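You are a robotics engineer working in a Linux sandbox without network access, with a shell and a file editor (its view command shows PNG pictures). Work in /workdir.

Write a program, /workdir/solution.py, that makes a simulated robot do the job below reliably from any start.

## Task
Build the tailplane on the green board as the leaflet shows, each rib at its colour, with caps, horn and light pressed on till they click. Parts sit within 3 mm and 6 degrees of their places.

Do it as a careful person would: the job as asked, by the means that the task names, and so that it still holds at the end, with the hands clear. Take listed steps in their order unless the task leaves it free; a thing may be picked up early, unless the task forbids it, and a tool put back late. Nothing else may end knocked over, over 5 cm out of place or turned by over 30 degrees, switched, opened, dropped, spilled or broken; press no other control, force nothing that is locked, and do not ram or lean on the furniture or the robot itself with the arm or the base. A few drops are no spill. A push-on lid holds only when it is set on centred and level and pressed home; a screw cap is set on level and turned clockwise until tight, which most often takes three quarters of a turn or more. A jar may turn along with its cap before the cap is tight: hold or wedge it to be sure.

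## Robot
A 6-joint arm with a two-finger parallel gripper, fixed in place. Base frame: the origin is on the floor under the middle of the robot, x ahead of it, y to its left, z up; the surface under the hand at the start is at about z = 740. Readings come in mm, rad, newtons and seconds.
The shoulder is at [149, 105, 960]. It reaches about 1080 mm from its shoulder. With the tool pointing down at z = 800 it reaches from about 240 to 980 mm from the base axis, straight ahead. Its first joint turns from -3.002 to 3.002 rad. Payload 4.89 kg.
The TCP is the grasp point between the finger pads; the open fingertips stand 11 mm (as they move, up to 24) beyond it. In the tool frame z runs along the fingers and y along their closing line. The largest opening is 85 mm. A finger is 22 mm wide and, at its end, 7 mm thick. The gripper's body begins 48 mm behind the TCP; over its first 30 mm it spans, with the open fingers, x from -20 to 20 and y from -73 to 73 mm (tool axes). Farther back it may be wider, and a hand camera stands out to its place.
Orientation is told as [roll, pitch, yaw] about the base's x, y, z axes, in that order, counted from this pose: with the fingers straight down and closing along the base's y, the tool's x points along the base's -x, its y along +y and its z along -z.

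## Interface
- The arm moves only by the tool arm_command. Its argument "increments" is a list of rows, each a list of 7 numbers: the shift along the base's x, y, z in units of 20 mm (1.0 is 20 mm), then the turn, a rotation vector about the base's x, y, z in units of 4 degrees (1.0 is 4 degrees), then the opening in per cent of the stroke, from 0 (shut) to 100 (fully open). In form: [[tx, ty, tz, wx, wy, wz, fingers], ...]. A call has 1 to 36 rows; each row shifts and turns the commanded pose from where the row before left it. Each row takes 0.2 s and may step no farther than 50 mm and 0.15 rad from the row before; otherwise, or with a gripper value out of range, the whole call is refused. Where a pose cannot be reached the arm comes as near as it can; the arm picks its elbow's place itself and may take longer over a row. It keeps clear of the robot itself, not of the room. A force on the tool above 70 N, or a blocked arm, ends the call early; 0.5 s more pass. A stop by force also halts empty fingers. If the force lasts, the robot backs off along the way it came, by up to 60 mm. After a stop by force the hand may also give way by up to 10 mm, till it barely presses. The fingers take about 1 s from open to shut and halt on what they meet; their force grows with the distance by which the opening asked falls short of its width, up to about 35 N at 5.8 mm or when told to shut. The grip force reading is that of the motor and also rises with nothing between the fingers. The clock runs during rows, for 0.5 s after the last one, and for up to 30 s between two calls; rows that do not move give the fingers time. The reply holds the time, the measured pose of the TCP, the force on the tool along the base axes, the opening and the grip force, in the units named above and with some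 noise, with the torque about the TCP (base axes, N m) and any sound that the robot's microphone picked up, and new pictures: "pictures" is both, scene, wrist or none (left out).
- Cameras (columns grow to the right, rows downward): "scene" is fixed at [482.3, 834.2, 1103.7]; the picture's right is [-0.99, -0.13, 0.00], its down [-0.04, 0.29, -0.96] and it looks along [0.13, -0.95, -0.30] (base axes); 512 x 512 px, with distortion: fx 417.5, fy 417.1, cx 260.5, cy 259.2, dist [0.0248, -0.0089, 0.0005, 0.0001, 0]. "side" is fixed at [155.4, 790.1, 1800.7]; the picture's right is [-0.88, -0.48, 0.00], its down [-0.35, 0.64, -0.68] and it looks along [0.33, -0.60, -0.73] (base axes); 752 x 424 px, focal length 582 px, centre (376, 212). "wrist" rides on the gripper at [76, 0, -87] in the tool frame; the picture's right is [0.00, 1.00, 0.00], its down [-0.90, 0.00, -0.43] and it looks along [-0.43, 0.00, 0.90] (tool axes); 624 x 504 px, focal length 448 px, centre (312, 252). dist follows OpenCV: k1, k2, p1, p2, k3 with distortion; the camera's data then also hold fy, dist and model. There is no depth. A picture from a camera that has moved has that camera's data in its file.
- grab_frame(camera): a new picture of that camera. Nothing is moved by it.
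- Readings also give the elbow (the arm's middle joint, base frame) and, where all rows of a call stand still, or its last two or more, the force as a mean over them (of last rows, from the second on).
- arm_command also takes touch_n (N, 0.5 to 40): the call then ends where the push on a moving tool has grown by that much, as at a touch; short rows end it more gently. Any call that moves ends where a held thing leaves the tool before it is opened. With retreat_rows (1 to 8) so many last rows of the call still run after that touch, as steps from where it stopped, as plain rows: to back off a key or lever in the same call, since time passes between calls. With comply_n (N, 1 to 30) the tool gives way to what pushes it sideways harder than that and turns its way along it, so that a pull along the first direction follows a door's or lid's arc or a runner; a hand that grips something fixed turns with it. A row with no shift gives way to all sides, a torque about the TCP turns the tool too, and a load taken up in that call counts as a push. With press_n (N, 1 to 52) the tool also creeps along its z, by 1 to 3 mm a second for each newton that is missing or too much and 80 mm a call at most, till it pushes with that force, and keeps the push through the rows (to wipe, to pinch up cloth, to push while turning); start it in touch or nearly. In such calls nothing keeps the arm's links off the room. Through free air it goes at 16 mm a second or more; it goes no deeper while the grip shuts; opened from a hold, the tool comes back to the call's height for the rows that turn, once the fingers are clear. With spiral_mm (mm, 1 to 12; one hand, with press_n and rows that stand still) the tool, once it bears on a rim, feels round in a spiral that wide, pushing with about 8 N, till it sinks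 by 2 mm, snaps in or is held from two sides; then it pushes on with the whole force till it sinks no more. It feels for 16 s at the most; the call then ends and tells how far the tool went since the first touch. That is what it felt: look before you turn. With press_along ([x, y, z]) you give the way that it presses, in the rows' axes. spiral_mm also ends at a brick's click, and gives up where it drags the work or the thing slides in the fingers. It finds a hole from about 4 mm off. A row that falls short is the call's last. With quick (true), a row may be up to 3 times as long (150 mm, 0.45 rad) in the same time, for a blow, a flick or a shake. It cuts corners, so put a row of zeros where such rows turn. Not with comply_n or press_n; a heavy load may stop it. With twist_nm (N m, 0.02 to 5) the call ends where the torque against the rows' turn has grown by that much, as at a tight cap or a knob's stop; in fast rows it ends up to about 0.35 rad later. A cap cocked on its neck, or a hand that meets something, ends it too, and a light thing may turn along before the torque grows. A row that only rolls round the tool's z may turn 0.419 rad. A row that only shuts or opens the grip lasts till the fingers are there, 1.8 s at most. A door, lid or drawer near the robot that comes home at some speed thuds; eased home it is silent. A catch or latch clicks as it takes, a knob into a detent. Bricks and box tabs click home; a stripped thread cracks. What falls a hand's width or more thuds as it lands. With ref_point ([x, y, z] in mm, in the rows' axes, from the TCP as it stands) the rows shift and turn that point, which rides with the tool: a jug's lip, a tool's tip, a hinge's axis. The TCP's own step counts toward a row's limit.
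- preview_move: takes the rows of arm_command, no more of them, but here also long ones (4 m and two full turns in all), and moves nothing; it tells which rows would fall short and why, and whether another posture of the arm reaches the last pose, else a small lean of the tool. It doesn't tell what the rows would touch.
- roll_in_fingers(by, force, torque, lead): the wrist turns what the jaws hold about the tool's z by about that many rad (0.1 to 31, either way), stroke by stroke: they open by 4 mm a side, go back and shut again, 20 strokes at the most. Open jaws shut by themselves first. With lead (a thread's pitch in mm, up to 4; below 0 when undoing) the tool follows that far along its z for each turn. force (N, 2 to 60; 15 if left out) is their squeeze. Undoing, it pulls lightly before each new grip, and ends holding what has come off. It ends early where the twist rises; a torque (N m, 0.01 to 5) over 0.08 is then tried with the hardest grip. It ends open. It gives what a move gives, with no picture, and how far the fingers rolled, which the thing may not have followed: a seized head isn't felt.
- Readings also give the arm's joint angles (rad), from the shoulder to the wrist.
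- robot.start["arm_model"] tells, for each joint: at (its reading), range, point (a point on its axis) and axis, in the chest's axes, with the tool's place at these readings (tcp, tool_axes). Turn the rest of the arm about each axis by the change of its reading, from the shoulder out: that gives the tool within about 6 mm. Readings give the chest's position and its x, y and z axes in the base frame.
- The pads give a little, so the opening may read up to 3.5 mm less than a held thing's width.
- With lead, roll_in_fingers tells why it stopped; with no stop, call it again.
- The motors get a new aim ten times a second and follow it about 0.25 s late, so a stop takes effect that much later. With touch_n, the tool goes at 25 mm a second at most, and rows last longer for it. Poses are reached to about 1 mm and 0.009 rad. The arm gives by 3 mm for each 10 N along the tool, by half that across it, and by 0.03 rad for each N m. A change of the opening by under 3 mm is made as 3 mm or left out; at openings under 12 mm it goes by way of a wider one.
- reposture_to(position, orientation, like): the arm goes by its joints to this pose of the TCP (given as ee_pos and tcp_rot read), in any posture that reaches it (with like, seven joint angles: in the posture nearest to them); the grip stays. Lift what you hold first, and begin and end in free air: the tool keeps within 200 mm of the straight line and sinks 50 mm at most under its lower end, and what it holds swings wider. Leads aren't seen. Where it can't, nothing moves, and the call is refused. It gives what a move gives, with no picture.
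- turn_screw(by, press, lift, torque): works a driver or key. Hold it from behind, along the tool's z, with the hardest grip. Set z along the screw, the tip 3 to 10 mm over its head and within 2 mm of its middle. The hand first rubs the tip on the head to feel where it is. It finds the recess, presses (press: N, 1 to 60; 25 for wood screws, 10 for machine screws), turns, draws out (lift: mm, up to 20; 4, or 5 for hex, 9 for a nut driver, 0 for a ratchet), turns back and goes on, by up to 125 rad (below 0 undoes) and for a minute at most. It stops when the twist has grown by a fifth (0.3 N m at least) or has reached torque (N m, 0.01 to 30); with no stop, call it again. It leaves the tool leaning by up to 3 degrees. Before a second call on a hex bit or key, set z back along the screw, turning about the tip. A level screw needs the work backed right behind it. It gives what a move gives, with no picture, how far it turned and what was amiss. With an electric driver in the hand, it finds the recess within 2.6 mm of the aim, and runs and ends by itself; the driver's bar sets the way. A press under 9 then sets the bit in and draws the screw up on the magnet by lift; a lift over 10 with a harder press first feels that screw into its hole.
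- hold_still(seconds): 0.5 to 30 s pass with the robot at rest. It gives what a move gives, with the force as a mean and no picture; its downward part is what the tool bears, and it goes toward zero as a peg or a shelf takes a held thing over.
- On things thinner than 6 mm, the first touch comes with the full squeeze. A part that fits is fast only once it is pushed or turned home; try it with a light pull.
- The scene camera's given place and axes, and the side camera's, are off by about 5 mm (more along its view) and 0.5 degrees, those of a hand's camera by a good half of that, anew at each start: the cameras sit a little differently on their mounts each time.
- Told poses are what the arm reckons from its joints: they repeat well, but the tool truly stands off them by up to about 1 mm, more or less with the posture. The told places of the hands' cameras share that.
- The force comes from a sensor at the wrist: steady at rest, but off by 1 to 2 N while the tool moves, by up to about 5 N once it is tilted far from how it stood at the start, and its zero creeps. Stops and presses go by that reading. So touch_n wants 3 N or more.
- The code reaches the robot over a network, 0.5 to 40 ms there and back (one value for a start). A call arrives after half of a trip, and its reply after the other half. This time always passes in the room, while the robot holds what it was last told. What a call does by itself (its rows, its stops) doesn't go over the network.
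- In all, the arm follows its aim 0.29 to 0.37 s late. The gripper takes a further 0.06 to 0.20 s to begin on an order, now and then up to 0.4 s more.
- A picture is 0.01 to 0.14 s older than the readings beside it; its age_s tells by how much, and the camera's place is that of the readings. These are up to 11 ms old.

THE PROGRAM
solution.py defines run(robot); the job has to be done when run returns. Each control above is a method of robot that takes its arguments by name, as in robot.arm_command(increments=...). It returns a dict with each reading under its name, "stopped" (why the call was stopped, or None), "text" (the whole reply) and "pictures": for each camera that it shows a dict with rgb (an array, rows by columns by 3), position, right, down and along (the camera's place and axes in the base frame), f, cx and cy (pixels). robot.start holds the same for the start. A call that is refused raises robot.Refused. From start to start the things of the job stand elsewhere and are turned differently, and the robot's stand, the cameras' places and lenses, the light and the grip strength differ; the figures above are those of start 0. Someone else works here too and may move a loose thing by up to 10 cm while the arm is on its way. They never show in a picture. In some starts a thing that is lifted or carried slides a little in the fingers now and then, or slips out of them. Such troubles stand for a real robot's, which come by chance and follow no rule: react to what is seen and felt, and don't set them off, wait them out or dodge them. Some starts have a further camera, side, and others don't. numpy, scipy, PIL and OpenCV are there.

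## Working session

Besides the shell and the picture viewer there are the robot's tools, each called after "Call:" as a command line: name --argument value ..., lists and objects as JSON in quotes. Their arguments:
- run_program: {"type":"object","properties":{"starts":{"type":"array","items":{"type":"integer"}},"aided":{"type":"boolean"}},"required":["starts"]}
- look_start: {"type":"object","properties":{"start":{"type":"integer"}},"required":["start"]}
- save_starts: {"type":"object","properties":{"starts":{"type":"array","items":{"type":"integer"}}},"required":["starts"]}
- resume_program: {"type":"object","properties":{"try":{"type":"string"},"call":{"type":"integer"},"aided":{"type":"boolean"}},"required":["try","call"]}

Start 0 reads:
time: 0.0
ee_pos: [501.3, -200.3, 999.8]
tcp_rot: [0.0, 0.002, 0.0]
force: [0.0, 0.2, 0.0]
ft_torque: [-0.04, 0.01, 0.0]
width: 85.3
grasp_force: 0.0
joint angles: [-0.705, 0.003, 0.0, 1.941, 1.943, 1.573, -0.707]
elbow: [65.9, 4.9, 1384.8]
chest position: [-0.1, 0.0, 960.1]
chest axes: [[1.0, 0.0004, 0.0], [-0.0004, 1.0, 0.0], [0.0, 0.0, 1.0]]
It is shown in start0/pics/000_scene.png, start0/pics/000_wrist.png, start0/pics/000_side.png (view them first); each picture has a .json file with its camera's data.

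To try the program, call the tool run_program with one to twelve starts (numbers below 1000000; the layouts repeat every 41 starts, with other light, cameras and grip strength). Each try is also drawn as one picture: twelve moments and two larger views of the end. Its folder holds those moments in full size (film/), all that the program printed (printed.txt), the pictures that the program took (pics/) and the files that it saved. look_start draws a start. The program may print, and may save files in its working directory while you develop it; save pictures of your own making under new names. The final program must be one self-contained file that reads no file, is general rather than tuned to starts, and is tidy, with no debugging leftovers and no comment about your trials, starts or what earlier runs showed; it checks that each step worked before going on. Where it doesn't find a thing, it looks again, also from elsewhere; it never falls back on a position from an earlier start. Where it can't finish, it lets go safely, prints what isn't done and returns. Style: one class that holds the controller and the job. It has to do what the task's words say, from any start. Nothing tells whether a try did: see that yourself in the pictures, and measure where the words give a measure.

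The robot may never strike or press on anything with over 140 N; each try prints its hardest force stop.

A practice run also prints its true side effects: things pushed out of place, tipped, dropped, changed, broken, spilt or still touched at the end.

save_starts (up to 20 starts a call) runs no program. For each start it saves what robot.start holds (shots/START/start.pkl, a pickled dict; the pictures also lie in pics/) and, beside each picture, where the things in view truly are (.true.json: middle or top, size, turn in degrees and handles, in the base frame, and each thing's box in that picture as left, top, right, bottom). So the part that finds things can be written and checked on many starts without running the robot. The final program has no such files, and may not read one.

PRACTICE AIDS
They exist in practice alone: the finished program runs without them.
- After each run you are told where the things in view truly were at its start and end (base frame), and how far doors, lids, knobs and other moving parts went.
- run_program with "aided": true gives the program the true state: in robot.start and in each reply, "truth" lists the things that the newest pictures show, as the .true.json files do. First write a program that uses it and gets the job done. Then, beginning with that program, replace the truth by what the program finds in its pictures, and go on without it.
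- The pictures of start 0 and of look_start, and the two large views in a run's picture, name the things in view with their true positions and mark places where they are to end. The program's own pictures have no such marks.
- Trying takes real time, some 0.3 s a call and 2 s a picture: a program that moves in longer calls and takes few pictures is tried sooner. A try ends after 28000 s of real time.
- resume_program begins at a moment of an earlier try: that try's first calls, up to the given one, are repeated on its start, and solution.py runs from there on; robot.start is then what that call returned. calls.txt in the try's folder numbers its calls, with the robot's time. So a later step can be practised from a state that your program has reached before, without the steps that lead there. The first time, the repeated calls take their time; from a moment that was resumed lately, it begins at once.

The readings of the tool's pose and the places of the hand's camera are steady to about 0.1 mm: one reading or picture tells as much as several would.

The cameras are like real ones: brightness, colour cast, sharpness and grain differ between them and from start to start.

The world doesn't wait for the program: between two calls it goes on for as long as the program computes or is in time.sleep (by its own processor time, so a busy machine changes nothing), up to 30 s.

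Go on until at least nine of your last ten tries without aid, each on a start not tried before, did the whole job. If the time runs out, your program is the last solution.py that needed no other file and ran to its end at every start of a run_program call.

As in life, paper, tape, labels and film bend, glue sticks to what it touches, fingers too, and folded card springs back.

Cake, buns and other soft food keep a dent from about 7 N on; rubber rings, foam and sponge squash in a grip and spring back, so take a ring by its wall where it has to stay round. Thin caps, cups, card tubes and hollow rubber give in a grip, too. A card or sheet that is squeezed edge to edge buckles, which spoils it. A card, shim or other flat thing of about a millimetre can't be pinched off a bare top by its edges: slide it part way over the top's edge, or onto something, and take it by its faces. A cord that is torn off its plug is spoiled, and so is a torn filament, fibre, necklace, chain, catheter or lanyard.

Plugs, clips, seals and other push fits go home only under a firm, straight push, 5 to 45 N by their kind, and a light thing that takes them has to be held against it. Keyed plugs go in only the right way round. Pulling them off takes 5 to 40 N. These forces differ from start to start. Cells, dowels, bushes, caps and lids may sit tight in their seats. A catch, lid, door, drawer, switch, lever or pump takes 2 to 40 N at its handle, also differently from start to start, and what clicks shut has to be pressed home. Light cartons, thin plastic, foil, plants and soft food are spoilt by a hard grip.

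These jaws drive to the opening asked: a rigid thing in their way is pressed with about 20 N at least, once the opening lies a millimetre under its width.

```bash
cd /workdir; ls -laR . | head -50; cat start0/pics/*.json; nproc; free -g; python3 -c "import cv2, scipy, numpy; print(cv2.__version__, scipy.__version__, numpy.__version__)"; pip list 2>/dev/null
```

```text
.:
total 16
drwxr-xr-x  4 agent agent 4096 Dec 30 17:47 .
drwxr-xr-x 22 root  root  4096 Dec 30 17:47 ..
drwxr-xr-x  2 agent agent 4096 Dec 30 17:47 pics
drwxr-xr-x  3 agent agent 4096 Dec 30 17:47 start0

./pics:
total 8
drwxr-xr-x 2 agent agent 4096 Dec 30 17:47 .
drwxr-xr-x 4 agent agent 4096 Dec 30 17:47 ..

./start0:
total 12
drwxr-xr-x 3 agent agent 4096 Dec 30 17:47 .
drwxr-xr-x 4 agent agent 4096 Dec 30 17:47 ..
drwxr-xr-x 2 agent agent 4096 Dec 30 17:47 pics

./start0/pics:
total 1292
drwxr-xr-x 2 agent agent   4096 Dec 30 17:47 .
drwxr-xr-x 3 agent agent   4096 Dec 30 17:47 ..
-rw-r--r-- 1 agent agent    274 Jan  1  1970 000_scene.json
-rw-r--r-- 1 agent agent 346570 Jan  1  1970 000_scene.png
-rw-r--r-- 1 agent agent    196 Jan  1  1970 000_side.json
-rw-r--r-- 1 agent agent 568150 Jan  1  1970 000_side.png
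-rw-r--r-- 1 agent agent    190 Jan  1  1970 000_wrist.json
-rw-r--r-- 1 agent agent 384941 Jan  1  1970 000_wrist.png
{"position": [482.3, 834.2, 1103.7], "right": [-0.991, -0.1338, 0.0], "down": [-0.0395, 0.2929, -0.9553], "along": [0.1278, -0.9467, -0.2955], "f": 417.5, "cx": 260.5, "cy": 259.2, "fy": 417.1, "dist": [0.0248, -0.0089, 0.0005, 0.0001, 0], "model": "radial", "age_s": 0.057}{"position": [155.4, 790.1, 1800.7], "right": [-0.8767, -0.481, 0.0], "down": [-0.3522, 0.6418, -0.6812], "along": [0.3277, -0.5972, -0.7321], "f": 582.5, "cx": 376.0, "cy": 212.0, "age_s": 0.031}{"position": [425.4, -200.3, 1086.7], "right": [-0.001, 1.0, 0.0017], "down": [0.903, 0.0002, 0.4295], "along": [0.4295, 0.002, -0.903], "f": 447.5, "cx": 312.0, "cy": 252.0, "age_s": 0.014}2
               total        used        free      shared  buff/cache   available
Mem:               3           0           3           0           0           3
Swap:              0           0           0
4.12.0 1.16.1 2.3.5
```

View /workdir/start0/pics/000_scene.png

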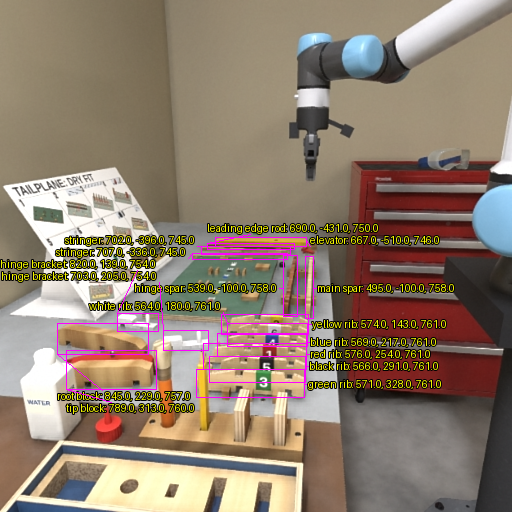

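View /workdir/start0/pics/000_wrist.png

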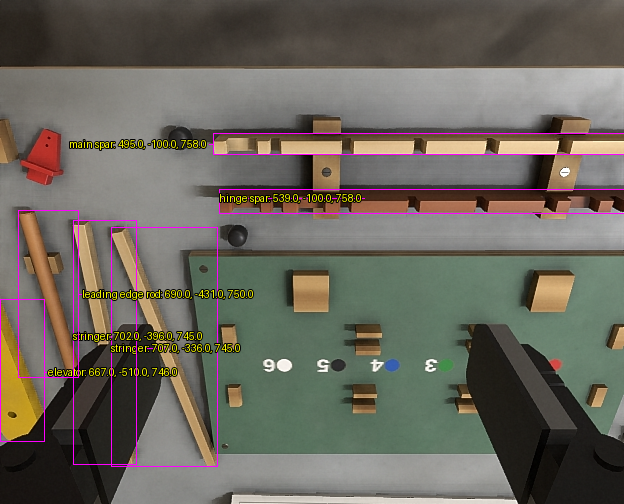

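View /workdir/start0/pics/000_side.png

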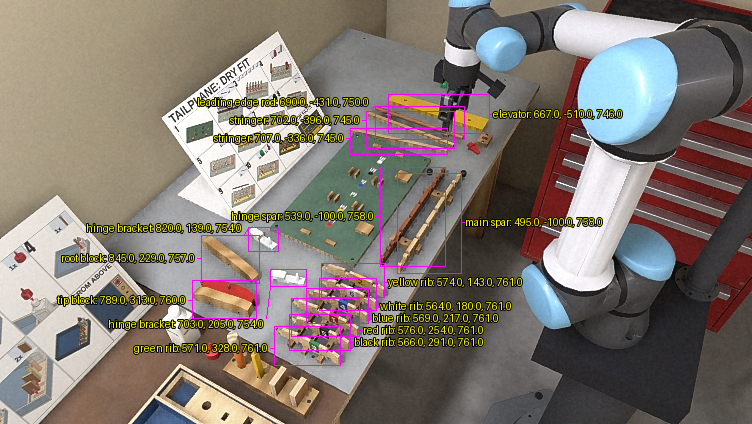

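Call:
save_starts --starts '[0,1,2,3,4,5,6,7]'

```text
shots/0: start.pkl, pics/000_scene.true.json, pics/000_wrist.true.json, pics/000_side.true.json
shots/1: start.pkl, pics/000_scene.true.json, pics/000_wrist.true.json, pics/000_side.true.json
shots/2: start.pkl, pics/000_scene.true.json, pics/000_wrist.true.json, pics/000_side.true.json
shots/3: start.pkl, pics/000_scene.true.json, pics/000_wrist.true.json, pics/000_side.true.json
shots/4: start.pkl, pics/000_scene.true.json, pics/000_wrist.true.json, pics/000_side.true.json
shots/5: start.pkl, pics/000_scene.true.json, pics/000_wrist.true.json, pics/000_side.true.json
shots/6: start.pkl, pics/000_scene.true.json, pics/000_wrist.true.json, pics/000_side.true.json
shots/7: start.pkl, pics/000_scene.true.json, pics/000_wrist.true.json, pics/000_side.true.json
```

```bash
cd /workdir; ls -R shots | head -40; cat shots/0/pics/*side*.true.json 2>/dev/null || cat shots/0/*side*.true.json
```

```text
shots:
0
1
2
3
4
5
6
7

shots/0:
pics
start.pkl

shots/0/pics:
000_scene.json
000_scene.png
000_scene.true.json
000_side.json
000_side.png
000_side.true.json
000_wrist.json
000_wrist.png
000_wrist.true.json

shots/1:
pics
start.pkl

shots/1/pics:
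000_scene.json
000_scene.png
000_scene.true.json
000_side.json
000_side.png
000_side.true.json
000_wrist.json
000_wrist.png
000_wrist.true.json

{"time_s": 0.0, "things": [{"name": "main spar", "centre": [495.0, -100.0, 758.0], "size": [340.0, 9.0, 28.0], "yaw": -90.0, "tilt": 0, "foot_top_z": [744.0, 772.0], "box": [397, 173, 461, 273]}, {"name": "hinge spar", "centre": [539.0, -100.0, 758.0], "size": [340.0, 9.0, 28.0], "yaw": -90.0, "tilt": 0, "foot_top_z": [744.0, 772.0], "box": [380, 167, 445, 266]}, {"name": "red rib", "centre": [576.0, 254.0, 761.0], "size": [6.0, 165.0, 34.0], "yaw": -90.0, "tilt": 0, "foot_top_z": [744.0, 778.0], "box": [291, 298, 359, 336]}, {"name": "yellow rib", "centre": [574.0, 143.0, 761.0], "size": [6.0, 160.0, 34.0], "yaw": -90.0, "tilt": 0, "foot_top_z": [744.0, 778.0], "box": [321, 263, 384, 297]}, {"name": "green rib", "centre": [571.0, 328.0, 761.0], "size": [6.0, 155.0, 34.0], "yaw": -90.0, "tilt": 0, "foot_top_z": [744.0, 778.0], "box": [274, 326, 340, 365]}, {"name": "blue rib", "centre": [569.0, 217.0, 761.0], "size": [6.0, 149.0, 34.0], "yaw": -90.0, "tilt": 0, "foot_top_z": [744.0, 778.0], "box": [306, 288, 368, 323]}, {"name": "black rib", "centre": [566.0, 291.0, 761.0], "size": [6.0, 144.0, 34.0], "yaw": -90.0, "tilt": 0, "foot_top_z": [744.0, 778.0], "box": [289, 314, 350, 350]}, {"name": "white rib", "centre": [564.0, 180.0, 761.0], "size": [6.0, 139.0, 34.0], "yaw": -90.0, "tilt": 0, "foot_top_z": [744.0, 778.0], "box": [319, 278, 376, 310]}, {"name": "root block", "centre": [845.0, 229.0, 757.0], "size": [20.0, 167.0, 34.0], "yaw": 80.0, "tilt": 0, "foot_top_z": [740.0, 774.0], "box": [201, 235, 259, 283]}, {"name": "tip block", "centre": [789.0, 313.0, 760.0], "size": [51.0, 137.0, 40.0], "yaw": -81.0, "tilt": 0, "foot_top_z":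 [740.0, 780.0], "box": [192, 280, 256, 318]}, {"name": "hinge bracket", "centre": [703.0, 205.0, 754.0], "size": [18.0, 76.0, 28.0], "yaw": -73.0, "tilt": 0, "foot_top_z": [740.0, 768.0], "box": [270, 269, 306, 286]}, {"name": "hinge bracket", "centre": [820.0, 139.0, 754.0], "size": [18.0, 76.0, 28.0], "yaw": -97.0, "tilt": 0, "foot_top_z": [740.0, 768.0], "box": [248, 227, 278, 251]}, {"name": "elevator", "centre": [667.0, -510.0, 746.0], "size": [300.0, 53.0, 12.0], "yaw": 1.0, "tilt": 0, "foot_top_z": [740.0, 752.0], "box": [388, 94, 489, 133]}, {"name": "stringer", "centre": [707.0, -336.0, 745.0], "size": [280.0, 10.0, 11.0], "yaw": 10.0, "tilt": 0, "foot_top_z": [740.0, 751.0], "box": [350, 128, 447, 154]}, {"name": "stringer", "centre": [702.0, -396.0, 745.0], "size": [280.0, 10.0, 11.0], "yaw": -2.0, "tilt": 0, "foot_top_z": [740.0, 751.0], "box": [366, 111, 454, 148]}, {"name": "leading edge rod", "centre": [690.0, -431.0, 750.0], "size": [278.0, 12.0, 12.0], "yaw": 0.0, "tilt": 11, "foot_top_z": [743.0, 757.0], "box": [375, 106, 464, 139]}]}
```

```bash
cd /workdir; cat > /tmp/a.py <<'E'
import json,glob,pickle
for s in range(8):
    print('==',s)
    seen={}
    for f in sorted(glob.glob(f'shots/{s}/pics/*.true.json')):
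        d=json.load(open(f))
        for t in d['things']:
            seen[(t['name'],tuple(t['centre']))]=t
    for t in seen.values(): print({k:v for k,v in t.items() if k!='box'})
p=pickle.load(open('shots/0/start.pkl','rb'))
for k,v in p.items():
    if k!='pictures': print(k,v)
for k,v in p['pictures'].items(): print(k,{a:(b if a!='rgb' else b.shape) for a,b in v.items()})
E
python3 /tmp/a.py
```

```text
== 0
{'name': 'main spar', 'centre': [495.0, -100.0, 758.0], 'size': [340.0, 9.0, 28.0], 'yaw': -90.0, 'tilt': 0, 'foot_top_z': [744.0, 772.0]}
{'name': 'hinge spar', 'centre': [539.0, -100.0, 758.0], 'size': [340.0, 9.0, 28.0], 'yaw': -90.0, 'tilt': 0, 'foot_top_z': [744.0, 772.0]}
{'name': 'red rib', 'centre': [576.0, 254.0, 761.0], 'size': [6.0, 165.0, 34.0], 'yaw': -90.0, 'tilt': 0, 'foot_top_z': [744.0, 778.0]}
{'name': 'yellow rib', 'centre': [574.0, 143.0, 761.0], 'size': [6.0, 160.0, 34.0], 'yaw': -90.0, 'tilt': 0, 'foot_top_z': [744.0, 778.0]}
{'name': 'green rib', 'centre': [571.0, 328.0, 761.0], 'size': [6.0, 155.0, 34.0], 'yaw': -90.0, 'tilt': 0, 'foot_top_z': [744.0, 778.0]}
{'name': 'blue rib', 'centre': [569.0, 217.0, 761.0], 'size': [6.0, 149.0, 34.0], 'yaw': -90.0, 'tilt': 0, 'foot_top_z': [744.0, 778.0]}
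{'name': 'black rib', 'centre': [566.0, 291.0, 761.0], 'size': [6.0, 144.0, 34.0], 'yaw': -90.0, 'tilt': 0, 'foot_top_z': [744.0, 778.0]}
{'name': 'white rib', 'centre': [564.0, 180.0, 761.0], 'size': [6.0, 139.0, 34.0], 'yaw': -90.0, 'tilt': 0, 'foot_top_z': [744.0, 778.0]}
{'name': 'root block', 'centre': [845.0, 229.0, 757.0], 'size': [20.0, 167.0, 34.0], 'yaw': 80.0, 'tilt': 0, 'foot_top_z': [740.0, 774.0]}
{'name': 'tip block', 'centre': [789.0, 313.0, 760.0], 'size': [51.0, 137.0, 40.0], 'yaw': -81.0, 'tilt': 0, 'foot_top_z': [740.0, 780.0]}
{'name': 'hinge bracket', 'centre': [703.0, 205.0, 754.0], 'size': [18.0, 76.0, 28.0], 'yaw': -73.0, 'tilt': 0, 'foot_top_z': [740.0, 768.0]}
{'name': 'hinge bracket', 'centre': [820.0, 139.0, 754.0], 'size': [18.0, 76.0, 28.0], 'yaw': -97.0, 'tilt': 0, 'foot_top_z': [740.0, 768.0]}
{'name': 'elevator', 'centre': [667.0, -510.0, 746.0], 'size': [300.0, 53.0, 12.0], 'yaw': 1.0, 'tilt': 0, 'foot_top_z': [740.0, 752.0]}
{'name': 'stringer', 'centre': [707.0, -336.0, 745.0], 'size': [280.0, 10.0, 11.0], 'yaw': 10.0, 'tilt': 0, 'foot_top_z': [740.0, 751.0]}
{'name': 'stringer', 'centre': [702.0, -396.0, 745.0], 'size': [280.0, 10.0, 11.0], 'yaw': -2.0, 'tilt': 0, 'foot_top_z': [740.0, 751.0]}
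{'name': 'leading edge rod', 'centre': [690.0, -431.0, 750.0], 'size': [278.0, 12.0, 12.0], 'yaw': 0.0, 'tilt': 11, 'foot_top_z': [743.0, 757.0]}
== 1
{'name': 'main spar', 'centre': [421.0, -279.0, 758.0], 'size': [340.0, 9.0, 28.0], 'yaw': -135.0, 'tilt': 0, 'foot_top_z': [744.0, 772.0]}
{'name': 'hinge spar', 'centre': [452.0, -311.0, 758.0], 'size': [340.0, 9.0, 28.0], 'yaw': -135.0, 'tilt': 0, 'foot_top_z': [744.0, 772.0]}
{'name': 'red rib', 'centre': [728.0, -87.0, 761.0], 'size': [6.0, 165.0, 34.0], 'yaw': -135.0, 'tilt': 0, 'foot_top_z': [744.0, 778.0]}
{'name': 'yellow rib', 'centre': [648.0, -164.0, 761.0], 'size': [6.0, 160.0, 34.0], 'yaw': -135.0, 'tilt': 0, 'foot_top_z': [744.0, 778.0]}
{'name': 'green rib', 'centre': [777.0, -31.0, 761.0], 'size': [6.0, 155.0, 34.0], 'yaw': -135.0, 'tilt': 0, 'foot_top_z': [744.0, 778.0]}
{'name': 'blue rib', 'centre': [697.0, -108.0, 761.0], 'size': [6.0, 149.0, 34.0], 'yaw': -135.0, 'tilt': 0, 'foot_top_z': [744.0, 778.0]}
{'name': 'black rib', 'centre': [747.0, -54.0, 761.0], 'size': [6.0, 144.0, 34.0], 'yaw': -135.0, 'tilt': 0, 'foot_top_z': [744.0, 778.0]}
{'name': 'white rib', 'centre': [667.0, -130.0, 761.0], 'size': [6.0, 139.0, 34.0], 'yaw': -135.0, 'tilt': 0, 'foot_top_z': [744.0, 778.0]}
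{'name': 'root block', 'centre': [848.0, -242.0, 757.0], 'size': [20.0, 167.0, 34.0], 'yaw': -136.0, 'tilt': 0, 'foot_top_z': [740.0, 774.0]}
{'name': 'tip block', 'centre': [923.0, -231.0, 760.0], 'size': [51.0, 137.0, 40.0], 'yaw': -136.0, 'tilt': 0, 'foot_top_z': [740.0, 780.0]}
{'name': 'hinge bracket', 'centre': [797.0, -292.0, 754.0], 'size': [18.0, 76.0, 28.0], 'yaw': 136.0, 'tilt': 0, 'foot_top_z': [740.0, 768.0]}
{'name': 'hinge bracket', 'centre': [856.0, -337.0, 754.0], 'size': [18.0, 76.0, 28.0], 'yaw': -167.0, 'tilt': 0, 'foot_top_z': [740.0, 768.0]}
{'name': 'elevator', 'centre': [315.0, -833.0, 746.0], 'size': [300.0, 53.0, 12.0], 'yaw': 156.0, 'tilt': 0, 'foot_top_z': [740.0, 752.0]}
{'name': 'stringer', 'centre': [382.0, -598.0, 745.0], 'size': [280.0, 10.0, 11.0], 'yaw': -48.0, 'tilt': 0, 'foot_top_z': [740.0, 751.0]}
{'name': 'stringer', 'centre': [364.0, -652.0, 745.0], 'size': [280.0, 10.0, 11.0], 'yaw': -41.0, 'tilt': 0, 'foot_top_z': [740.0, 751.0]}
{'name': 'leading edge rod', 'centre': [322.0, -684.0, 746.0], 'size': [278.0, 12.0, 12.0], 'yaw': -47.0, 'tilt': 11, 'foot_top_z': [739.0, 753.0]}
== 2
{'name': 'main spar', 'centre': [545.0, -100.0, 758.0], 'size': [340.0, 9.0, 28.0], 'yaw': -90.0, 'tilt': 0, 'foot_top_z': [744.0, 772.0]}
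{'name': 'hinge spar', 'centre': [589.0, -100.0, 758.0], 'size': [340.0, 9.0, 28.0], 'yaw': -90.0, 'tilt': 0, 'foot_top_z': [744.0, 772.0]}
{'name': 'red rib', 'centre': [626.0, 254.0, 761.0], 'size': [6.0, 165.0, 34.0], 'yaw': -90.0, 'tilt': 0, 'foot_top_z': [744.0, 778.0]}
{'name': 'yellow rib', 'centre': [624.0, 143.0, 761.0], 'size': [6.0, 160.0, 34.0], 'yaw': -90.0, 'tilt': 0, 'foot_top_z': [744.0, 778.0]}
{'name': 'green rib', 'centre': [621.0, 328.0, 761.0], 'size': [6.0, 155.0, 34.0], 'yaw': -90.0, 'tilt': 0, 'foot_top_z': [744.0, 778.0]}
{'name': 'blue rib', 'centre': [619.0, 217.0, 761.0], 'size': [6.0, 149.0, 34.0], 'yaw': -90.0, 'tilt': 0, 'foot_top_z': [744.0, 778.0]}
{'name': 'black rib', 'centre': [616.0, 291.0, 761.0], 'size': [6.0, 144.0, 34.0], 'yaw': -90.0, 'tilt': 0, 'foot_top_z': [744.0, 778.0]}
{'name': 'white rib', 'centre': [614.0, 180.0, 761.0], 'size': [6.0, 139.0, 34.0], 'yaw': -90.0, 'tilt': 0, 'foot_top_z': [744.0, 778.0]}
{'name': 'root block', 'centre': [874.0, 210.0, 757.0], 'size': [20.0, 167.0, 34.0], 'yaw': -76.0, 'tilt': 0, 'foot_top_z': [740.0, 774.0]}
{'name': 'tip block', 'centre': [863.0, 317.0, 760.0], 'size': [51.0, 137.0, 40.0], 'yaw': -84.0, 'tilt': 0, 'foot_top_z': [740.0, 780.0]}
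{'name': 'hinge bracket', 'centre': [753.0, 203.0, 754.0], 'size': [18.0, 76.0, 28.0], 'yaw': 177.0, 'tilt': 0, 'foot_top_z': [740.0, 768.0]}
{'name': 'hinge bracket', 'centre': [823.0, 125.0, 754.0], 'size': [18.0, 76.0, 28.0], 'yaw': -100.0, 'tilt': 0, 'foot_top_z': [740.0, 768.0]}
{'name': 'elevator', 'centre': [784.0, -520.0, 746.0], 'size': [300.0, 53.0, 12.0], 'yaw': 1.0, 'tilt': 0, 'foot_top_z': [740.0, 752.0]}
{'name': 'stringer', 'centre': [753.0, -352.0, 745.0], 'size': [280.0, 10.0, 11.0], 'yaw': -168.0, 'tilt': 0, 'foot_top_z': [740.0, 751.0]}
{'name': 'stringer', 'centre': [773.0, -619.0, 745.0], 'size': [280.0, 10.0, 11.0], 'yaw': -167.0, 'tilt': 0, 'foot_top_z': [740.0, 751.0]}
{'name': 'leading edge rod', 'centre': [746.0, -432.0, 750.0], 'size': [278.0, 12.0, 12.0], 'yaw': 0.0, 'tilt': 11, 'foot_top_z': [743.0, 757.0]}
== 3
{'name': 'main spar', 'centre': [645.0, -50.0, 758.0], 'size': [340.0, 9.0, 28.0], 'yaw': -90.0, 'tilt': 0, 'foot_top_z': [744.0, 772.0]}
{'name': 'hinge spar', 'centre': [689.0, -50.0, 758.0], 'size': [340.0, 9.0, 28.0], 'yaw': -90.0, 'tilt': 0, 'foot_top_z': [744.0, 772.0]}
{'name': 'red rib', 'centre': [726.0, 304.0, 761.0], 'size': [6.0, 165.0, 34.0], 'yaw': -90.0, 'tilt': 0, 'foot_top_z': [744.0, 778.0]}
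{'name': 'yellow rib', 'centre': [724.0, 193.0, 761.0], 'size': [6.0, 160.0, 34.0], 'yaw': -90.0, 'tilt': 0, 'foot_top_z': [744.0, 778.0]}
{'name': 'green rib', 'centre': [721.0, 378.0, 761.0], 'size': [6.0, 155.0, 34.0], 'yaw': -90.0, 'tilt': 0, 'foot_top_z': [744.0, 778.0]}
{'name': 'blue rib', 'centre': [719.0, 267.0, 761.0], 'size': [6.0, 149.0, 34.0], 'yaw': -90.0, 'tilt': 0, 'foot_top_z': [744.0, 778.0]}
{'name': 'black rib', 'centre': [716.0, 341.0, 761.0], 'size': [6.0, 144.0, 34.0], 'yaw': -90.0, 'tilt': 0, 'foot_top_z': [744.0, 778.0]}
{'name': 'white rib', 'centre': [714.0, 230.0, 761.0], 'size': [6.0, 139.0, 34.0], 'yaw': -90.0, 'tilt': 0, 'foot_top_z': [744.0, 778.0]}
{'name': 'root block', 'centre': [912.0, 274.0, 757.0], 'size': [20.0, 167.0, 34.0], 'yaw': -91.0, 'tilt': 0, 'foot_top_z': [740.0, 774.0]}
{'name': 'tip block', 'centre': [1020.0, 339.0, 760.0], 'size': [51.0, 137.0, 40.0], 'yaw': 92.0, 'tilt': 0, 'foot_top_z': [740.0, 780.0]}
{'name': 'hinge bracket', 'centre': [1018.0, 6.0, 754.0], 'size': [18.0, 76.0, 28.0], 'yaw': 149.0, 'tilt': 0, 'foot_top_z': [740.0, 768.0]}
{'name': 'hinge bracket', 'centre': [871.0, 204.0, 754.0], 'size': [18.0, 76.0, 28.0], 'yaw': 13.0, 'tilt': 0, 'foot_top_z': [740.0, 768.0]}
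{'name': 'elevator', 'centre': [943.0, -497.0, 746.0], 'size': [300.0, 53.0, 12.0], 'yaw': -17.0, 'tilt': 0, 'foot_top_z': [740.0, 752.0]}
{'name': 'stringer', 'centre': [793.0, -276.0, 745.0], 'size': [280.0, 10.0, 11.0], 'yaw': -6.0, 'tilt': 0, 'foot_top_z': [740.0, 751.0]}
{'name': 'stringer', 'centre': [849.0, -340.0, 745.0], 'size': [280.0, 10.0, 11.0], 'yaw': -3.0, 'tilt': 0, 'foot_top_z': [740.0, 751.0]}
{'name': 'leading edge rod', 'centre': [840.0, -381.0, 750.0], 'size': [278.0, 12.0, 12.0], 'yaw': 0.0, 'tilt': 11, 'foot_top_z': [743.0, 757.0]}
== 4
{'name': 'main spar', 'centre': [595.0, -150.0, 758.0], 'size': [340.0, 9.0, 28.0], 'yaw': -90.0, 'tilt': 0, 'foot_top_z': [744.0, 772.0]}
{'name': 'hinge spar', 'centre': [639.0, -150.0, 758.0], 'size': [340.0, 9.0, 28.0], 'yaw': -90.0, 'tilt': 0, 'foot_top_z': [744.0, 772.0]}
{'name': 'red rib', 'centre': [676.0, 204.0, 761.0], 'size': [6.0, 165.0, 34.0], 'yaw': -90.0, 'tilt': 0, 'foot_top_z': [744.0, 778.0]}
{'name': 'yellow rib', 'centre': [674.0, 93.0, 761.0], 'size': [6.0, 160.0, 34.0], 'yaw': -90.0, 'tilt': 0, 'foot_top_z': [744.0, 778.0]}
{'name': 'green rib', 'centre': [671.0, 278.0, 761.0], 'size': [6.0, 155.0, 34.0], 'yaw': -90.0, 'tilt': 0, 'foot_top_z': [744.0, 778.0]}
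{'name': 'blue rib', 'centre': [669.0, 167.0, 761.0], 'size': [6.0, 149.0, 34.0], 'yaw': -90.0, 'tilt': 0, 'foot_top_z': [744.0, 778.0]}
{'name': 'black rib', 'centre': [666.0, 241.0, 761.0], 'size': [6.0, 144.0, 34.0], 'yaw': -90.0, 'tilt': 0, 'foot_top_z': [744.0, 778.0]}
{'name': 'white rib', 'centre': [664.0, 130.0, 761.0], 'size': [6.0, 139.0, 34.0], 'yaw': -90.0, 'tilt': 0, 'foot_top_z': [744.0, 778.0]}
{'name': 'root block', 'centre': [884.0, 169.0, 757.0], 'size': [20.0, 167.0, 34.0], 'yaw': -89.0, 'tilt': 0, 'foot_top_z': [740.0, 774.0]}
{'name': 'tip block', 'centre': [848.0, 245.0, 760.0], 'size': [51.0, 137.0, 40.0], 'yaw': -83.0, 'tilt': 0, 'foot_top_z': [740.0, 780.0]}
{'name': 'hinge bracket', 'centre': [900.0, 106.0, 754.0], 'size': [18.0, 76.0, 28.0], 'yaw': -41.0, 'tilt': 0, 'foot_top_z': [740.0, 768.0]}
{'name': 'hinge bracket', 'centre': [943.0, -2.0, 754.0], 'size': [18.0, 76.0, 28.0], 'yaw': -6.0, 'tilt': 0, 'foot_top_z': [740.0, 768.0]}
{'name': 'elevator', 'centre': [728.0, -563.0, 746.0], 'size': [300.0, 53.0, 12.0], 'yaw': -2.0, 'tilt': 0, 'foot_top_z': [740.0, 752.0]}
{'name': 'stringer', 'centre': [797.0, -373.0, 745.0], 'size': [280.0, 10.0, 11.0], 'yaw': -4.0, 'tilt': 0, 'foot_top_z': [740.0, 751.0]}
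{'name': 'stringer', 'centre': [836.0, -431.0, 745.0], 'size': [280.0, 10.0, 11.0], 'yaw': 8.0, 'tilt': 0, 'foot_top_z': [740.0, 751.0]}
{'name': 'leading edge rod', 'centre': [790.0, -481.0, 750.0], 'size': [278.0, 12.0, 12.0], 'yaw': 0.0, 'tilt': 11, 'foot_top_z': [743.0, 757.0]}
== 5
{'name': 'main spar', 'centre': [595.0, -150.0, 758.0], 'size': [340.0, 9.0, 28.0], 'yaw': -90.0, 'tilt': 0, 'foot_top_z': [744.0, 772.0]}
{'name': 'hinge spar', 'centre': [639.0, -150.0, 758.0], 'size': [340.0, 9.0, 28.0], 'yaw': -90.0, 'tilt': 0, 'foot_top_z': [744.0, 772.0]}
{'name': 'red rib', 'centre': [676.0, 204.0, 761.0], 'size': [6.0, 165.0, 34.0], 'yaw': -90.0, 'tilt': 0, 'foot_top_z': [744.0, 778.0]}
{'name': 'yellow rib', 'centre': [674.0, 93.0, 761.0], 'size': [6.0, 160.0, 34.0], 'yaw': -90.0, 'tilt': 0, 'foot_top_z': [744.0, 778.0]}
{'name': 'green rib', 'centre': [671.0, 278.0, 761.0], 'size': [6.0, 155.0, 34.0], 'yaw': -90.0, 'tilt': 0, 'foot_top_z': [744.0, 778.0]}
{'name': 'blue rib', 'centre': [669.0, 167.0, 761.0], 'size': [6.0, 149.0, 34.0], 'yaw': -90.0, 'tilt': 0, 'foot_top_z': [744.0, 778.0]}
{'name': 'black rib', 'centre': [666.0, 241.0, 761.0], 'size': [6.0, 144.0, 34.0], 'yaw': -90.0, 'tilt': 0, 'foot_top_z': [744.0, 778.0]}
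{'name': 'white rib', 'centre': [664.0, 130.0, 761.0], 'size': [6.0, 139.0, 34.0], 'yaw': -90.0, 'tilt': 0, 'foot_top_z': [744.0, 778.0]}
{'name': 'root block', 'centre': [875.0, 187.0, 757.0], 'size': [20.0, 167.0, 34.0], 'yaw': -98.0, 'tilt': 0, 'foot_top_z': [740.0, 774.0]}
{'name': 'tip block', 'centre': [940.0, 275.0, 760.0], 'size': [51.0, 137.0, 40.0], 'yaw': 72.0, 'tilt': 0, 'foot_top_z': [740.0, 780.0]}
{'name': 'hinge bracket', 'centre': [848.0, 130.0, 754.0], 'size': [18.0, 76.0, 28.0], 'yaw': -90.0, 'tilt': 0, 'foot_top_z': [740.0, 768.0]}
{'name': 'hinge bracket', 'centre': [855.0, 93.0, 754.0], 'size': [18.0, 76.0, 28.0], 'yaw': 94.0, 'tilt': 0, 'foot_top_z': [740.0, 768.0]}
{'name': 'elevator', 'centre': [846.0, -568.0, 746.0], 'size': [300.0, 53.0, 12.0], 'yaw': 7.0, 'tilt': 0, 'foot_top_z': [740.0, 752.0]}
{'name': 'stringer', 'centre': [867.0, -373.0, 745.0], 'size': [280.0, 10.0, 11.0], 'yaw': -1.0, 'tilt': 0, 'foot_top_z': [740.0, 751.0]}
{'name': 'stringer', 'centre': [808.0, -438.0, 745.0], 'size': [280.0, 10.0, 11.0], 'yaw': -1.0, 'tilt': 0, 'foot_top_z': [740.0, 751.0]}
{'name': 'leading edge rod', 'centre': [790.0, -481.0, 750.0], 'size': [278.0, 12.0, 12.0], 'yaw': 0.0, 'tilt': 11, 'foot_top_z': [743.0, 757.0]}
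== 6
{'name': 'main spar', 'centre': [562.0, -121.0, 754.0], 'size': [340.0, 9.0, 28.0], 'yaw': -92.0, 'tilt': 0, 'foot_top_z': [740.0, 768.0]}
{'name': 'hinge spar', 'centre': [639.0, 0.0, 758.0], 'size': [340.0, 9.0, 28.0], 'yaw': -90.0, 'tilt': 0, 'foot_top_z': [744.0, 772.0]}
{'name': 'red rib', 'centre': [676.0, 354.0, 761.0], 'size': [6.0, 165.0, 34.0], 'yaw': -90.0, 'tilt': 0, 'foot_top_z': [744.0, 778.0]}
{'name': 'yellow rib', 'centre': [674.0, 243.0, 761.0], 'size': [6.0, 160.0, 34.0], 'yaw': -90.0, 'tilt': 0, 'foot_top_z': [744.0, 778.0]}
{'name': 'green rib', 'centre': [671.0, 428.0, 761.0], 'size': [6.0, 155.0, 34.0], 'yaw': -90.0, 'tilt': 0, 'foot_top_z': [744.0, 778.0]}
{'name': 'blue rib', 'centre': [669.0, 317.0, 761.0], 'size': [6.0, 149.0, 34.0], 'yaw': -90.0, 'tilt': 0, 'foot_top_z': [744.0, 778.0]}
{'name': 'black rib', 'centre': [666.0, 391.0, 761.0], 'size': [6.0, 144.0, 34.0], 'yaw': -90.0, 'tilt': 0, 'foot_top_z': [744.0, 778.0]}
{'name': 'white rib', 'centre': [664.0, 280.0, 761.0], 'size': [6.0, 139.0, 34.0], 'yaw': -90.0, 'tilt': 0, 'foot_top_z': [744.0, 778.0]}
{'name': 'root block', 'centre': [877.0, 335.0, 757.0], 'size': [20.0, 167.0, 34.0], 'yaw': -90.0, 'tilt': 0, 'foot_top_z': [740.0, 774.0]}
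{'name': 'tip block', 'centre': [908.0, 406.0, 760.0], 'size': [51.0, 137.0, 40.0], 'yaw': -83.0, 'tilt': 0, 'foot_top_z': [740.0, 780.0]}
{'name': 'hinge bracket', 'centre': [982.0, 236.0, 754.0], 'size': [18.0, 76.0, 28.0], 'yaw': 168.0, 'tilt': 0, 'foot_top_z': [740.0, 768.0]}
{'name': 'hinge bracket', 'centre': [895.0, 276.0, 754.0], 'size': [18.0, 76.0, 28.0], 'yaw': -65.0, 'tilt': 0, 'foot_top_z': [740.0, 768.0]}
{'name': 'elevator', 'centre': [842.0, -505.0, 746.0], 'size': [300.0, 53.0, 12.0], 'yaw': 165.0, 'tilt': 0, 'foot_top_z': [740.0, 752.0]}
{'name': 'stringer', 'centre': [780.0, -239.0, 745.0], 'size': [280.0, 10.0, 11.0], 'yaw': 8.0, 'tilt': 0, 'foot_top_z': [740.0, 751.0]}
{'name': 'stringer', 'centre': [791.0, -302.0, 745.0], 'size': [280.0, 10.0, 11.0], 'yaw': -1.0, 'tilt': 0, 'foot_top_z': [740.0, 751.0]}
{'name': 'leading edge rod', 'centre': [836.0, -368.0, 746.0], 'size': [278.0, 12.0, 12.0], 'yaw': 5.0, 'tilt': 11, 'foot_top_z': [739.0, 753.0]}
== 7
{'name': 'main spar', 'centre': [421.0, -209.0, 758.0], 'size': [340.0, 9.0, 28.0], 'yaw': -135.0, 'tilt': 0, 'foot_top_z': [744.0, 772.0]}
{'name': 'hinge spar', 'centre': [452.0, -240.0, 758.0], 'size': [340.0, 9.0, 28.0], 'yaw': -135.0, 'tilt': 0, 'foot_top_z': [744.0, 772.0]}
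{'name': 'red rib', 'centre': [728.0, -16.0, 761.0], 'size': [6.0, 165.0, 34.0], 'yaw': -135.0, 'tilt': 0, 'foot_top_z': [744.0, 778.0]}
{'name': 'yellow rib', 'centre': [648.0, -93.0, 761.0], 'size': [6.0, 160.0, 34.0], 'yaw': -135.0, 'tilt': 0, 'foot_top_z': [744.0, 778.0]}
{'name': 'green rib', 'centre': [777.0, 40.0, 761.0], 'size': [6.0, 155.0, 34.0], 'yaw': -135.0, 'tilt': 0, 'foot_top_z': [744.0, 778.0]}
{'name': 'blue rib', 'centre': [697.0, -37.0, 761.0], 'size': [6.0, 149.0, 34.0], 'yaw': -135.0, 'tilt': 0, 'foot_top_z': [744.0, 778.0]}
{'name': 'black rib', 'centre': [747.0, 17.0, 761.0], 'size': [6.0, 144.0, 34.0], 'yaw': -135.0, 'tilt': 0, 'foot_top_z': [744.0, 778.0]}
{'name': 'white rib', 'centre': [667.0, -59.0, 761.0], 'size': [6.0, 139.0, 34.0], 'yaw': -135.0, 'tilt': 0, 'foot_top_z': [744.0, 778.0]}
{'name': 'root block', 'centre': [836.0, -314.0, 757.0], 'size': [20.0, 167.0, 34.0], 'yaw': -160.0, 'tilt': 0, 'foot_top_z': [740.0, 774.0]}
{'name': 'tip block', 'centre': [982.0, -176.0, 760.0], 'size': [51.0, 137.0, 40.0], 'yaw': 47.0, 'tilt': 0, 'foot_top_z': [740.0, 780.0]}
{'name': 'hinge bracket', 'centre': [665.0, -479.0, 754.0], 'size': [18.0, 76.0, 28.0], 'yaw': -49.0, 'tilt': 0, 'foot_top_z': [740.0, 768.0]}
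{'name': 'hinge bracket', 'centre': [784.0, -133.0, 754.0], 'size': [18.0, 76.0, 28.0], 'yaw': 161.0, 'tilt': 0, 'foot_top_z': [740.0, 768.0]}
{'name': 'elevator', 'centre': [331.0, -802.0, 746.0], 'size': [300.0, 53.0, 12.0], 'yaw': 126.0, 'tilt': 0, 'foot_top_z': [740.0, 752.0]}
{'name': 'stringer', 'centre': [375.0, -493.0, 745.0], 'size': [280.0, 10.0, 11.0], 'yaw': -45.0, 'tilt': 0, 'foot_top_z': [740.0, 751.0]}
{'name': 'stringer', 'centre': [359.0, -532.0, 745.0], 'size': [280.0, 10.0, 11.0], 'yaw': -42.0, 'tilt': 0, 'foot_top_z': [740.0, 751.0]}
{'name': 'leading edge rod', 'centre': [318.0, -642.0, 746.0], 'size': [278.0, 12.0, 12.0], 'yaw': -45.0, 'tilt': 11, 'foot_top_z': [739.0, 753.0]}
stopped None
text time: 0.0
ee_pos: [501.3, -200.3, 999.8]
tcp_rot: [0.0, 0.002, 0.0]
force: [0.0, 0.2, 0.0]
ft_torque: [-0.04, 0.01, 0.0]
width: 85.3
grasp_force: 0.0
joint angles: [-0.705, 0.003, 0.0, 1.941, 1.943, 1.573, -0.707]
elbow: [65.9, 4.9, 1384.8]
chest position: [-0.1, 0.0, 960.1]
chest axes: [[1.0, 0.0004, 0.0], [-0.0004, 1.0, 0.0], [0.0, 0.0, 1.0]]
time 0.0
ee_pos [501.3, -200.3, 999.8]
tcp_rot [0.0, 0.002, 0.0]
force [0.0, 0.2, 0.0]
ft_torque [-0.04, 0.01, 0.0]
width 85.3
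grasp_force 0.0
joint angles [-0.705, 0.003, 0.0, 1.941, 1.943, 1.573, -0.707]
elbow [65.9, 4.9, 1384.8]
chest position [-0.1, 0.0, 960.1]
chest axes [[1.0, 0.0004, 0.0], [-0.0004, 1.0, 0.0], [0.0, 0.0, 1.0]]
arm_model {'at': [-0.70564, 0.00297, 0.0, 1.9415, 1.94308, 1.57184, -0.70599], 'range': [[-2.96706, 2.96706], [-1.65806, 1.95477], [0.0, 0.0], [0.03491, 2.86234], [-1.15192, 4.76475], [-2.96706, 2.96706], [-3.05433, 3.05433]], 'point': [[60.0, 0.0, 0.0], [149.5, 105.0, 0.0], [149.5, 105.0, 0.0], [65.5, 4.5, 425.0], [343.3, -232.2, 281.9], [425.7, -135.5, 281.9], [501.6, -200.4, 181.8]], 'axis': [[0.0, 0.0, 1.0], [0.6485, 0.7612, 0.0], [0.0, 0.0, 0.0], [0.6485, 0.7612, 0.0], [-0.6485, -0.7612, 0.0], [-0.7612, 0.6485, 0.0014], [-0.0018, 0.0001, -1.0]], 'slides': [False, False, False, False, False, False, False], 'tcp': [501.3, -200.3, 39.7], 'tool_axes': [[-1.0, -0.0003, 0.0018], [-0.0003, 1.0, 0.0001], [-0.0018, 0.0001, -1.0]]}
scene {'position': array([ 482.3,  834.2, 1103.7]), 'right': array([-0.991 , -0.1338,  0.    ]), 'down': array([-0.0395,  0.2929, -0.9553]), 'along': array([ 0.1278, -0.9467, -0.2955]), 'f': 417.5, 'cx': 260.5, 'cy': 259.2, 'fy': 417.1, 'dist': array([ 0.0248, -0.0089,  0.0005,  0.0001,  0.    ]), 'model': 'radial', 'age_s': 0.057, 'rgb': (512, 512, 3)}
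wrist {'position': array([ 425.4, -200.3, 1086.7]), 'right': array([-0.001 ,  1.    ,  0.0017]), 'down': array([9.030e-01, 2.000e-04, 4.295e-01]), 'along': array([ 0.4295,  0.002 , -0.903 ]), 'f': 447.5, 'cx': 312.0, 'cy': 252.0, 'age_s': 0.014, 'rgb': (504, 624, 3)}
side {'position': array([ 155.4,  790.1, 1800.7]), 'right': array([-0.8767, -0.481 ,  0.    ]), 'down': array([-0.3522,  0.6418, -0.6812]), 'along': array([ 0.3277, -0.5972, -0.7321]), 'f': 582.5, 'cx': 376.0, 'cy': 212.0, 'age_s': 0.031, 'rgb': (424, 752, 3)}
```

```bash
cd /workdir; cat > /tmp/b.py <<'E'
import cv2,numpy as np
ims=[cv2.imread(f'shots/{s}/pics/000_side.png') for s in range(8)]
cv2.imwrite('/tmp/m.png',np.vstack([np.hstack(ims[i:i+2]) for i in range(0,8,2)]))
E
python3 /tmp/b.py
```

```text
(no output)
```

View /tmp/m.png

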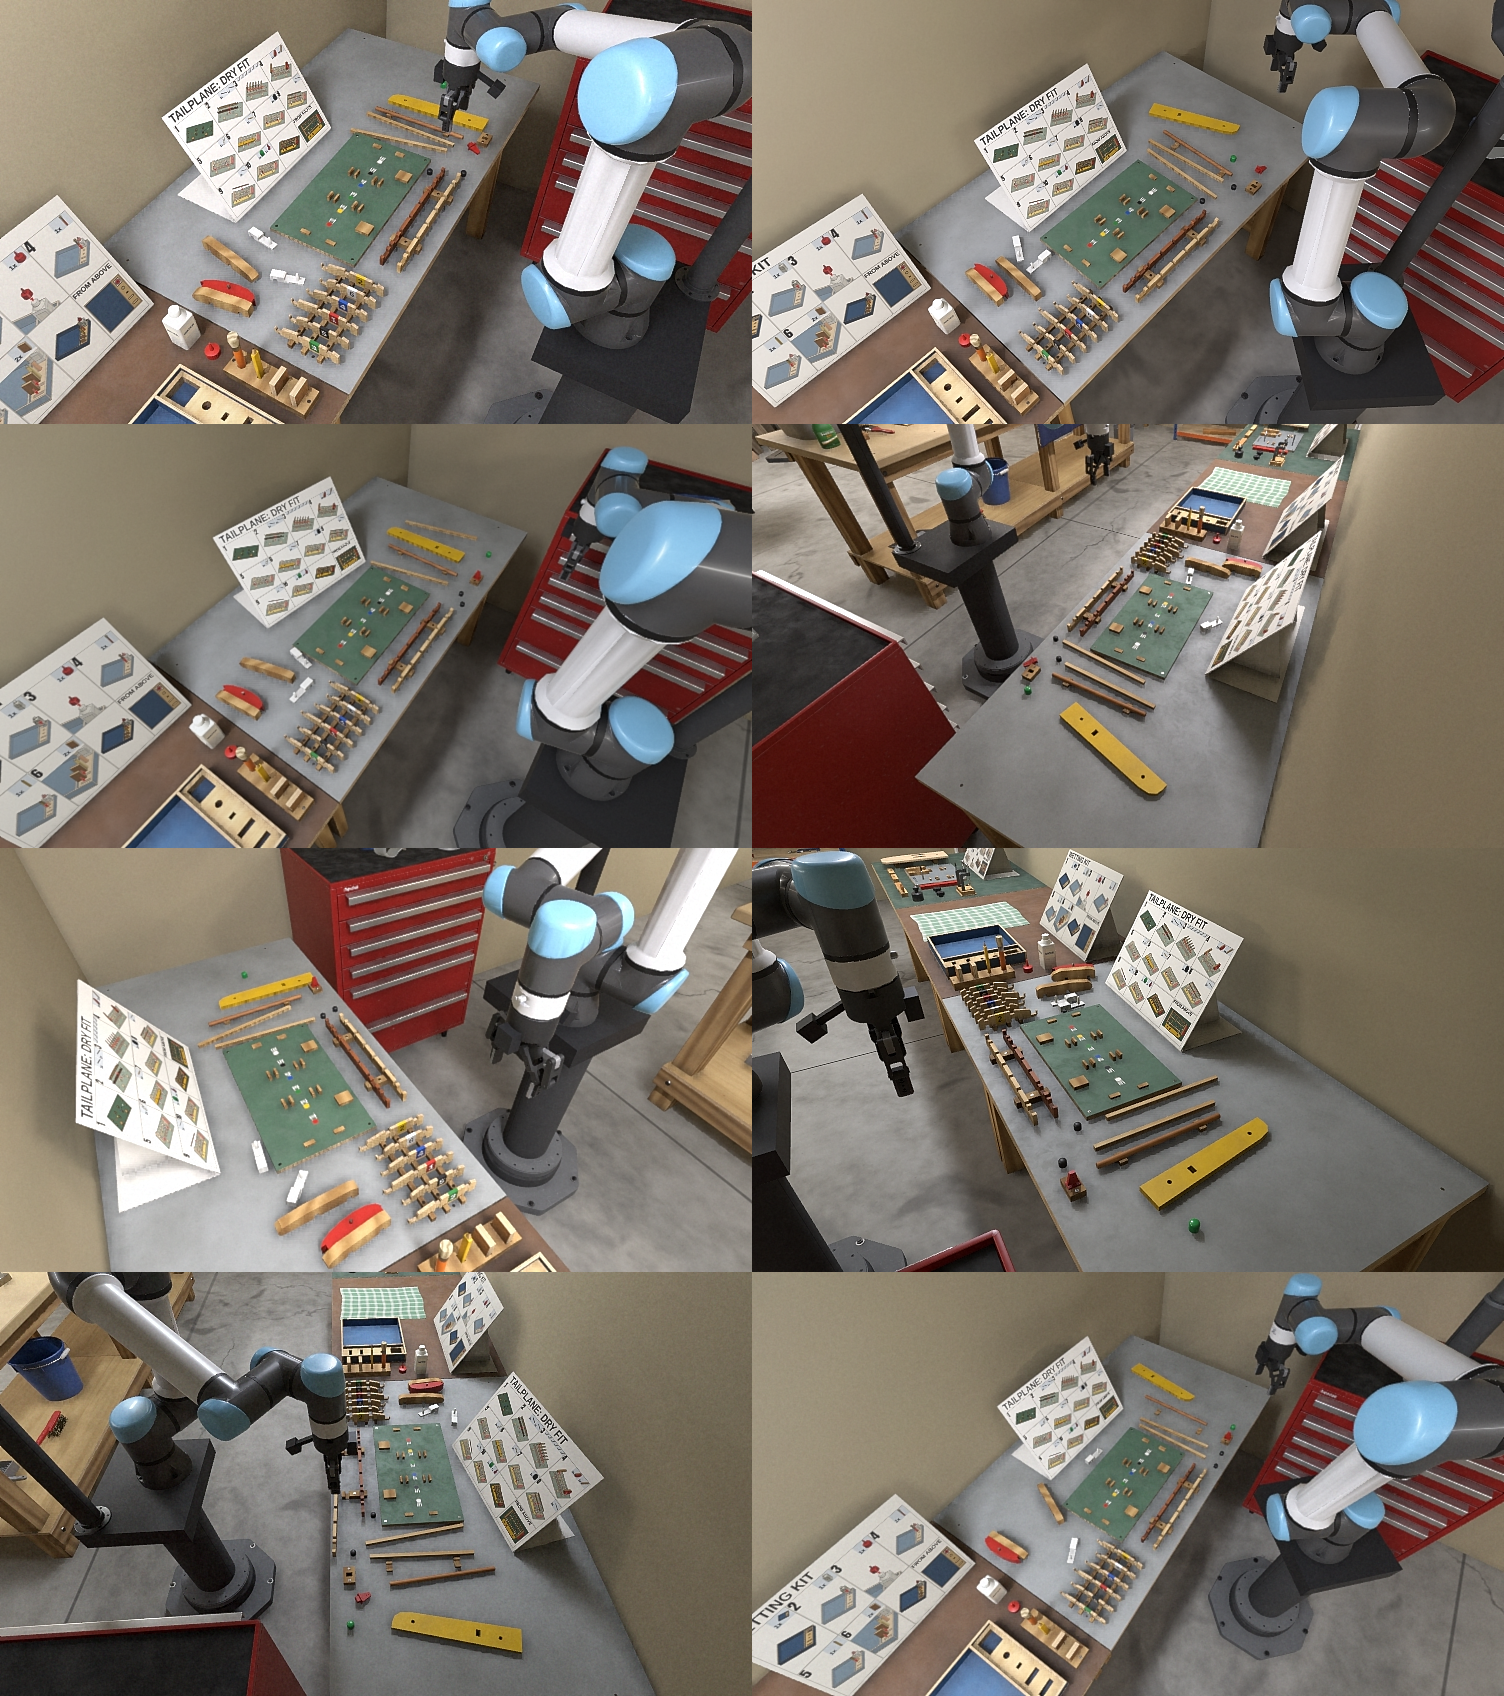

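```bash
cd /workdir; cat > /tmp/c.py <<'E'
import json,numpy as np
c=json.load(open('shots/0/pics/000_side.json'))
def bp(u,v,z):
    d=np.array(c['along'])+np.array(c['right'])*(u-c['cx'])/c['f']+np.array(c['down'])*(v-c['cy'])/c['f']
    p=np.array(c['position']); return p+d*(z-p[2])/d[2]
for u,v in [(236,220),(331,117),(178,196),(346,29),(540,82),(352,397),(100,247)]: print(bp(u,v,740).round())
for z in (900,950,1000): print(bp(277,32,z).round(),bp(162,117,z).round())
for u,v in [(273,229),(351,135),(431,155),(368,267)]: print(bp(u,v,746).round())
E
python3 /tmp/c.py
```

```text
[919. 114. 740.]
[ 929. -345.  740.]
[1100.  119.  740.]
[1145. -795.  740.]
[ 447. -811.  740.]
[437. 372. 740.]
[1146.  336.  740.]
[1167. -442.  900.] [1181.   28.  900.]
[1110. -374.  950.] [1124.   71.  950.]
[1054. -306. 1000.] [1067.  113. 1000.]
[818.  98. 746.]
[ 832. -296.  746.]
[ 598. -328.  746.]
[561.  88. 746.]
```

Call:
save_starts --starts '[8,9,10,11,12,13,14,15,16,17,18,19,20,21,22,23,24,25,26,27]'

```text
shots/8: start.pkl, pics/000_scene.true.json, pics/000_wrist.true.json, pics/000_side.true.json
shots/9: start.pkl, pics/000_scene.true.json, pics/000_wrist.true.json, pics/000_side.true.json
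shots/10: start.pkl, pics/000_scene.true.json, pics/000_wrist.true.json, pics/000_side.true.json
shots/11: start.pkl, pics/000_scene.true.json, pics/000_wrist.true.json, pics/000_side.true.json
shots/12: start.pkl, pics/000_scene.true.json, pics/000_wrist.true.json, pics/000_side.true.json
shots/13: start.pkl, pics/000_scene.true.json, pics/000_wrist.true.json, pics/000_side.true.json
shots/14: start.pkl, pics/000_scene.true.json, pics/000_wrist.true.json, pics/000_side.true.json
shots/15: start.pkl, pics/000_scene.true.json, pics/000_wrist.true.json, pics/000_side.true.json
shots/16: start.pkl, pics/000_scene.true.json, pics/000_wrist.true.json, pics/000_side.true.json
shots/17: start.pkl, pics/000_scene.true.json, pics/000_wrist.true.json, pics/000_side.true.json
shots/18: start.pkl, pics/000_scene.true.json, pics/000_wrist.true.json, pics/000_side.true.json
shots/19: start.pkl, pics/000_scene.true.json, pics/000_wrist.true.json, pics/000_side.true.json
shots/20: start.pkl, pics/000_scene.true.json, pics/000_wrist.true.json, pics/000_side.true.json
shots/21: start.pkl, pics/000_scene.true.json, pics/000_wrist.true.json, pics/000_side.true.json
shots/22: start.pkl, pics/000_scene.true.json, pics/000_wrist.true.json, pics/000_side.true.json
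shots/23: start.pkl, pics/000_scene.true.json, pics/000_wrist.true.json, pics/000_side.true.json
shots/24: start.pkl, pics/000_scene.true.json, pics/000_wrist.true.json, pics/000_side.true.json
shots/25: start.pkl, pics/000_scene.true.json, pics/000_wrist.true.json, pics/000_side.true.json
shots/26: start.pkl, pics/000_scene.true.json, pics/000_wrist.true.json, pics/000_side.true.json
shots/27: start.pkl, pics/000_scene.true.json, pics/000_wrist.true.json, pics/000_side.true.json
```

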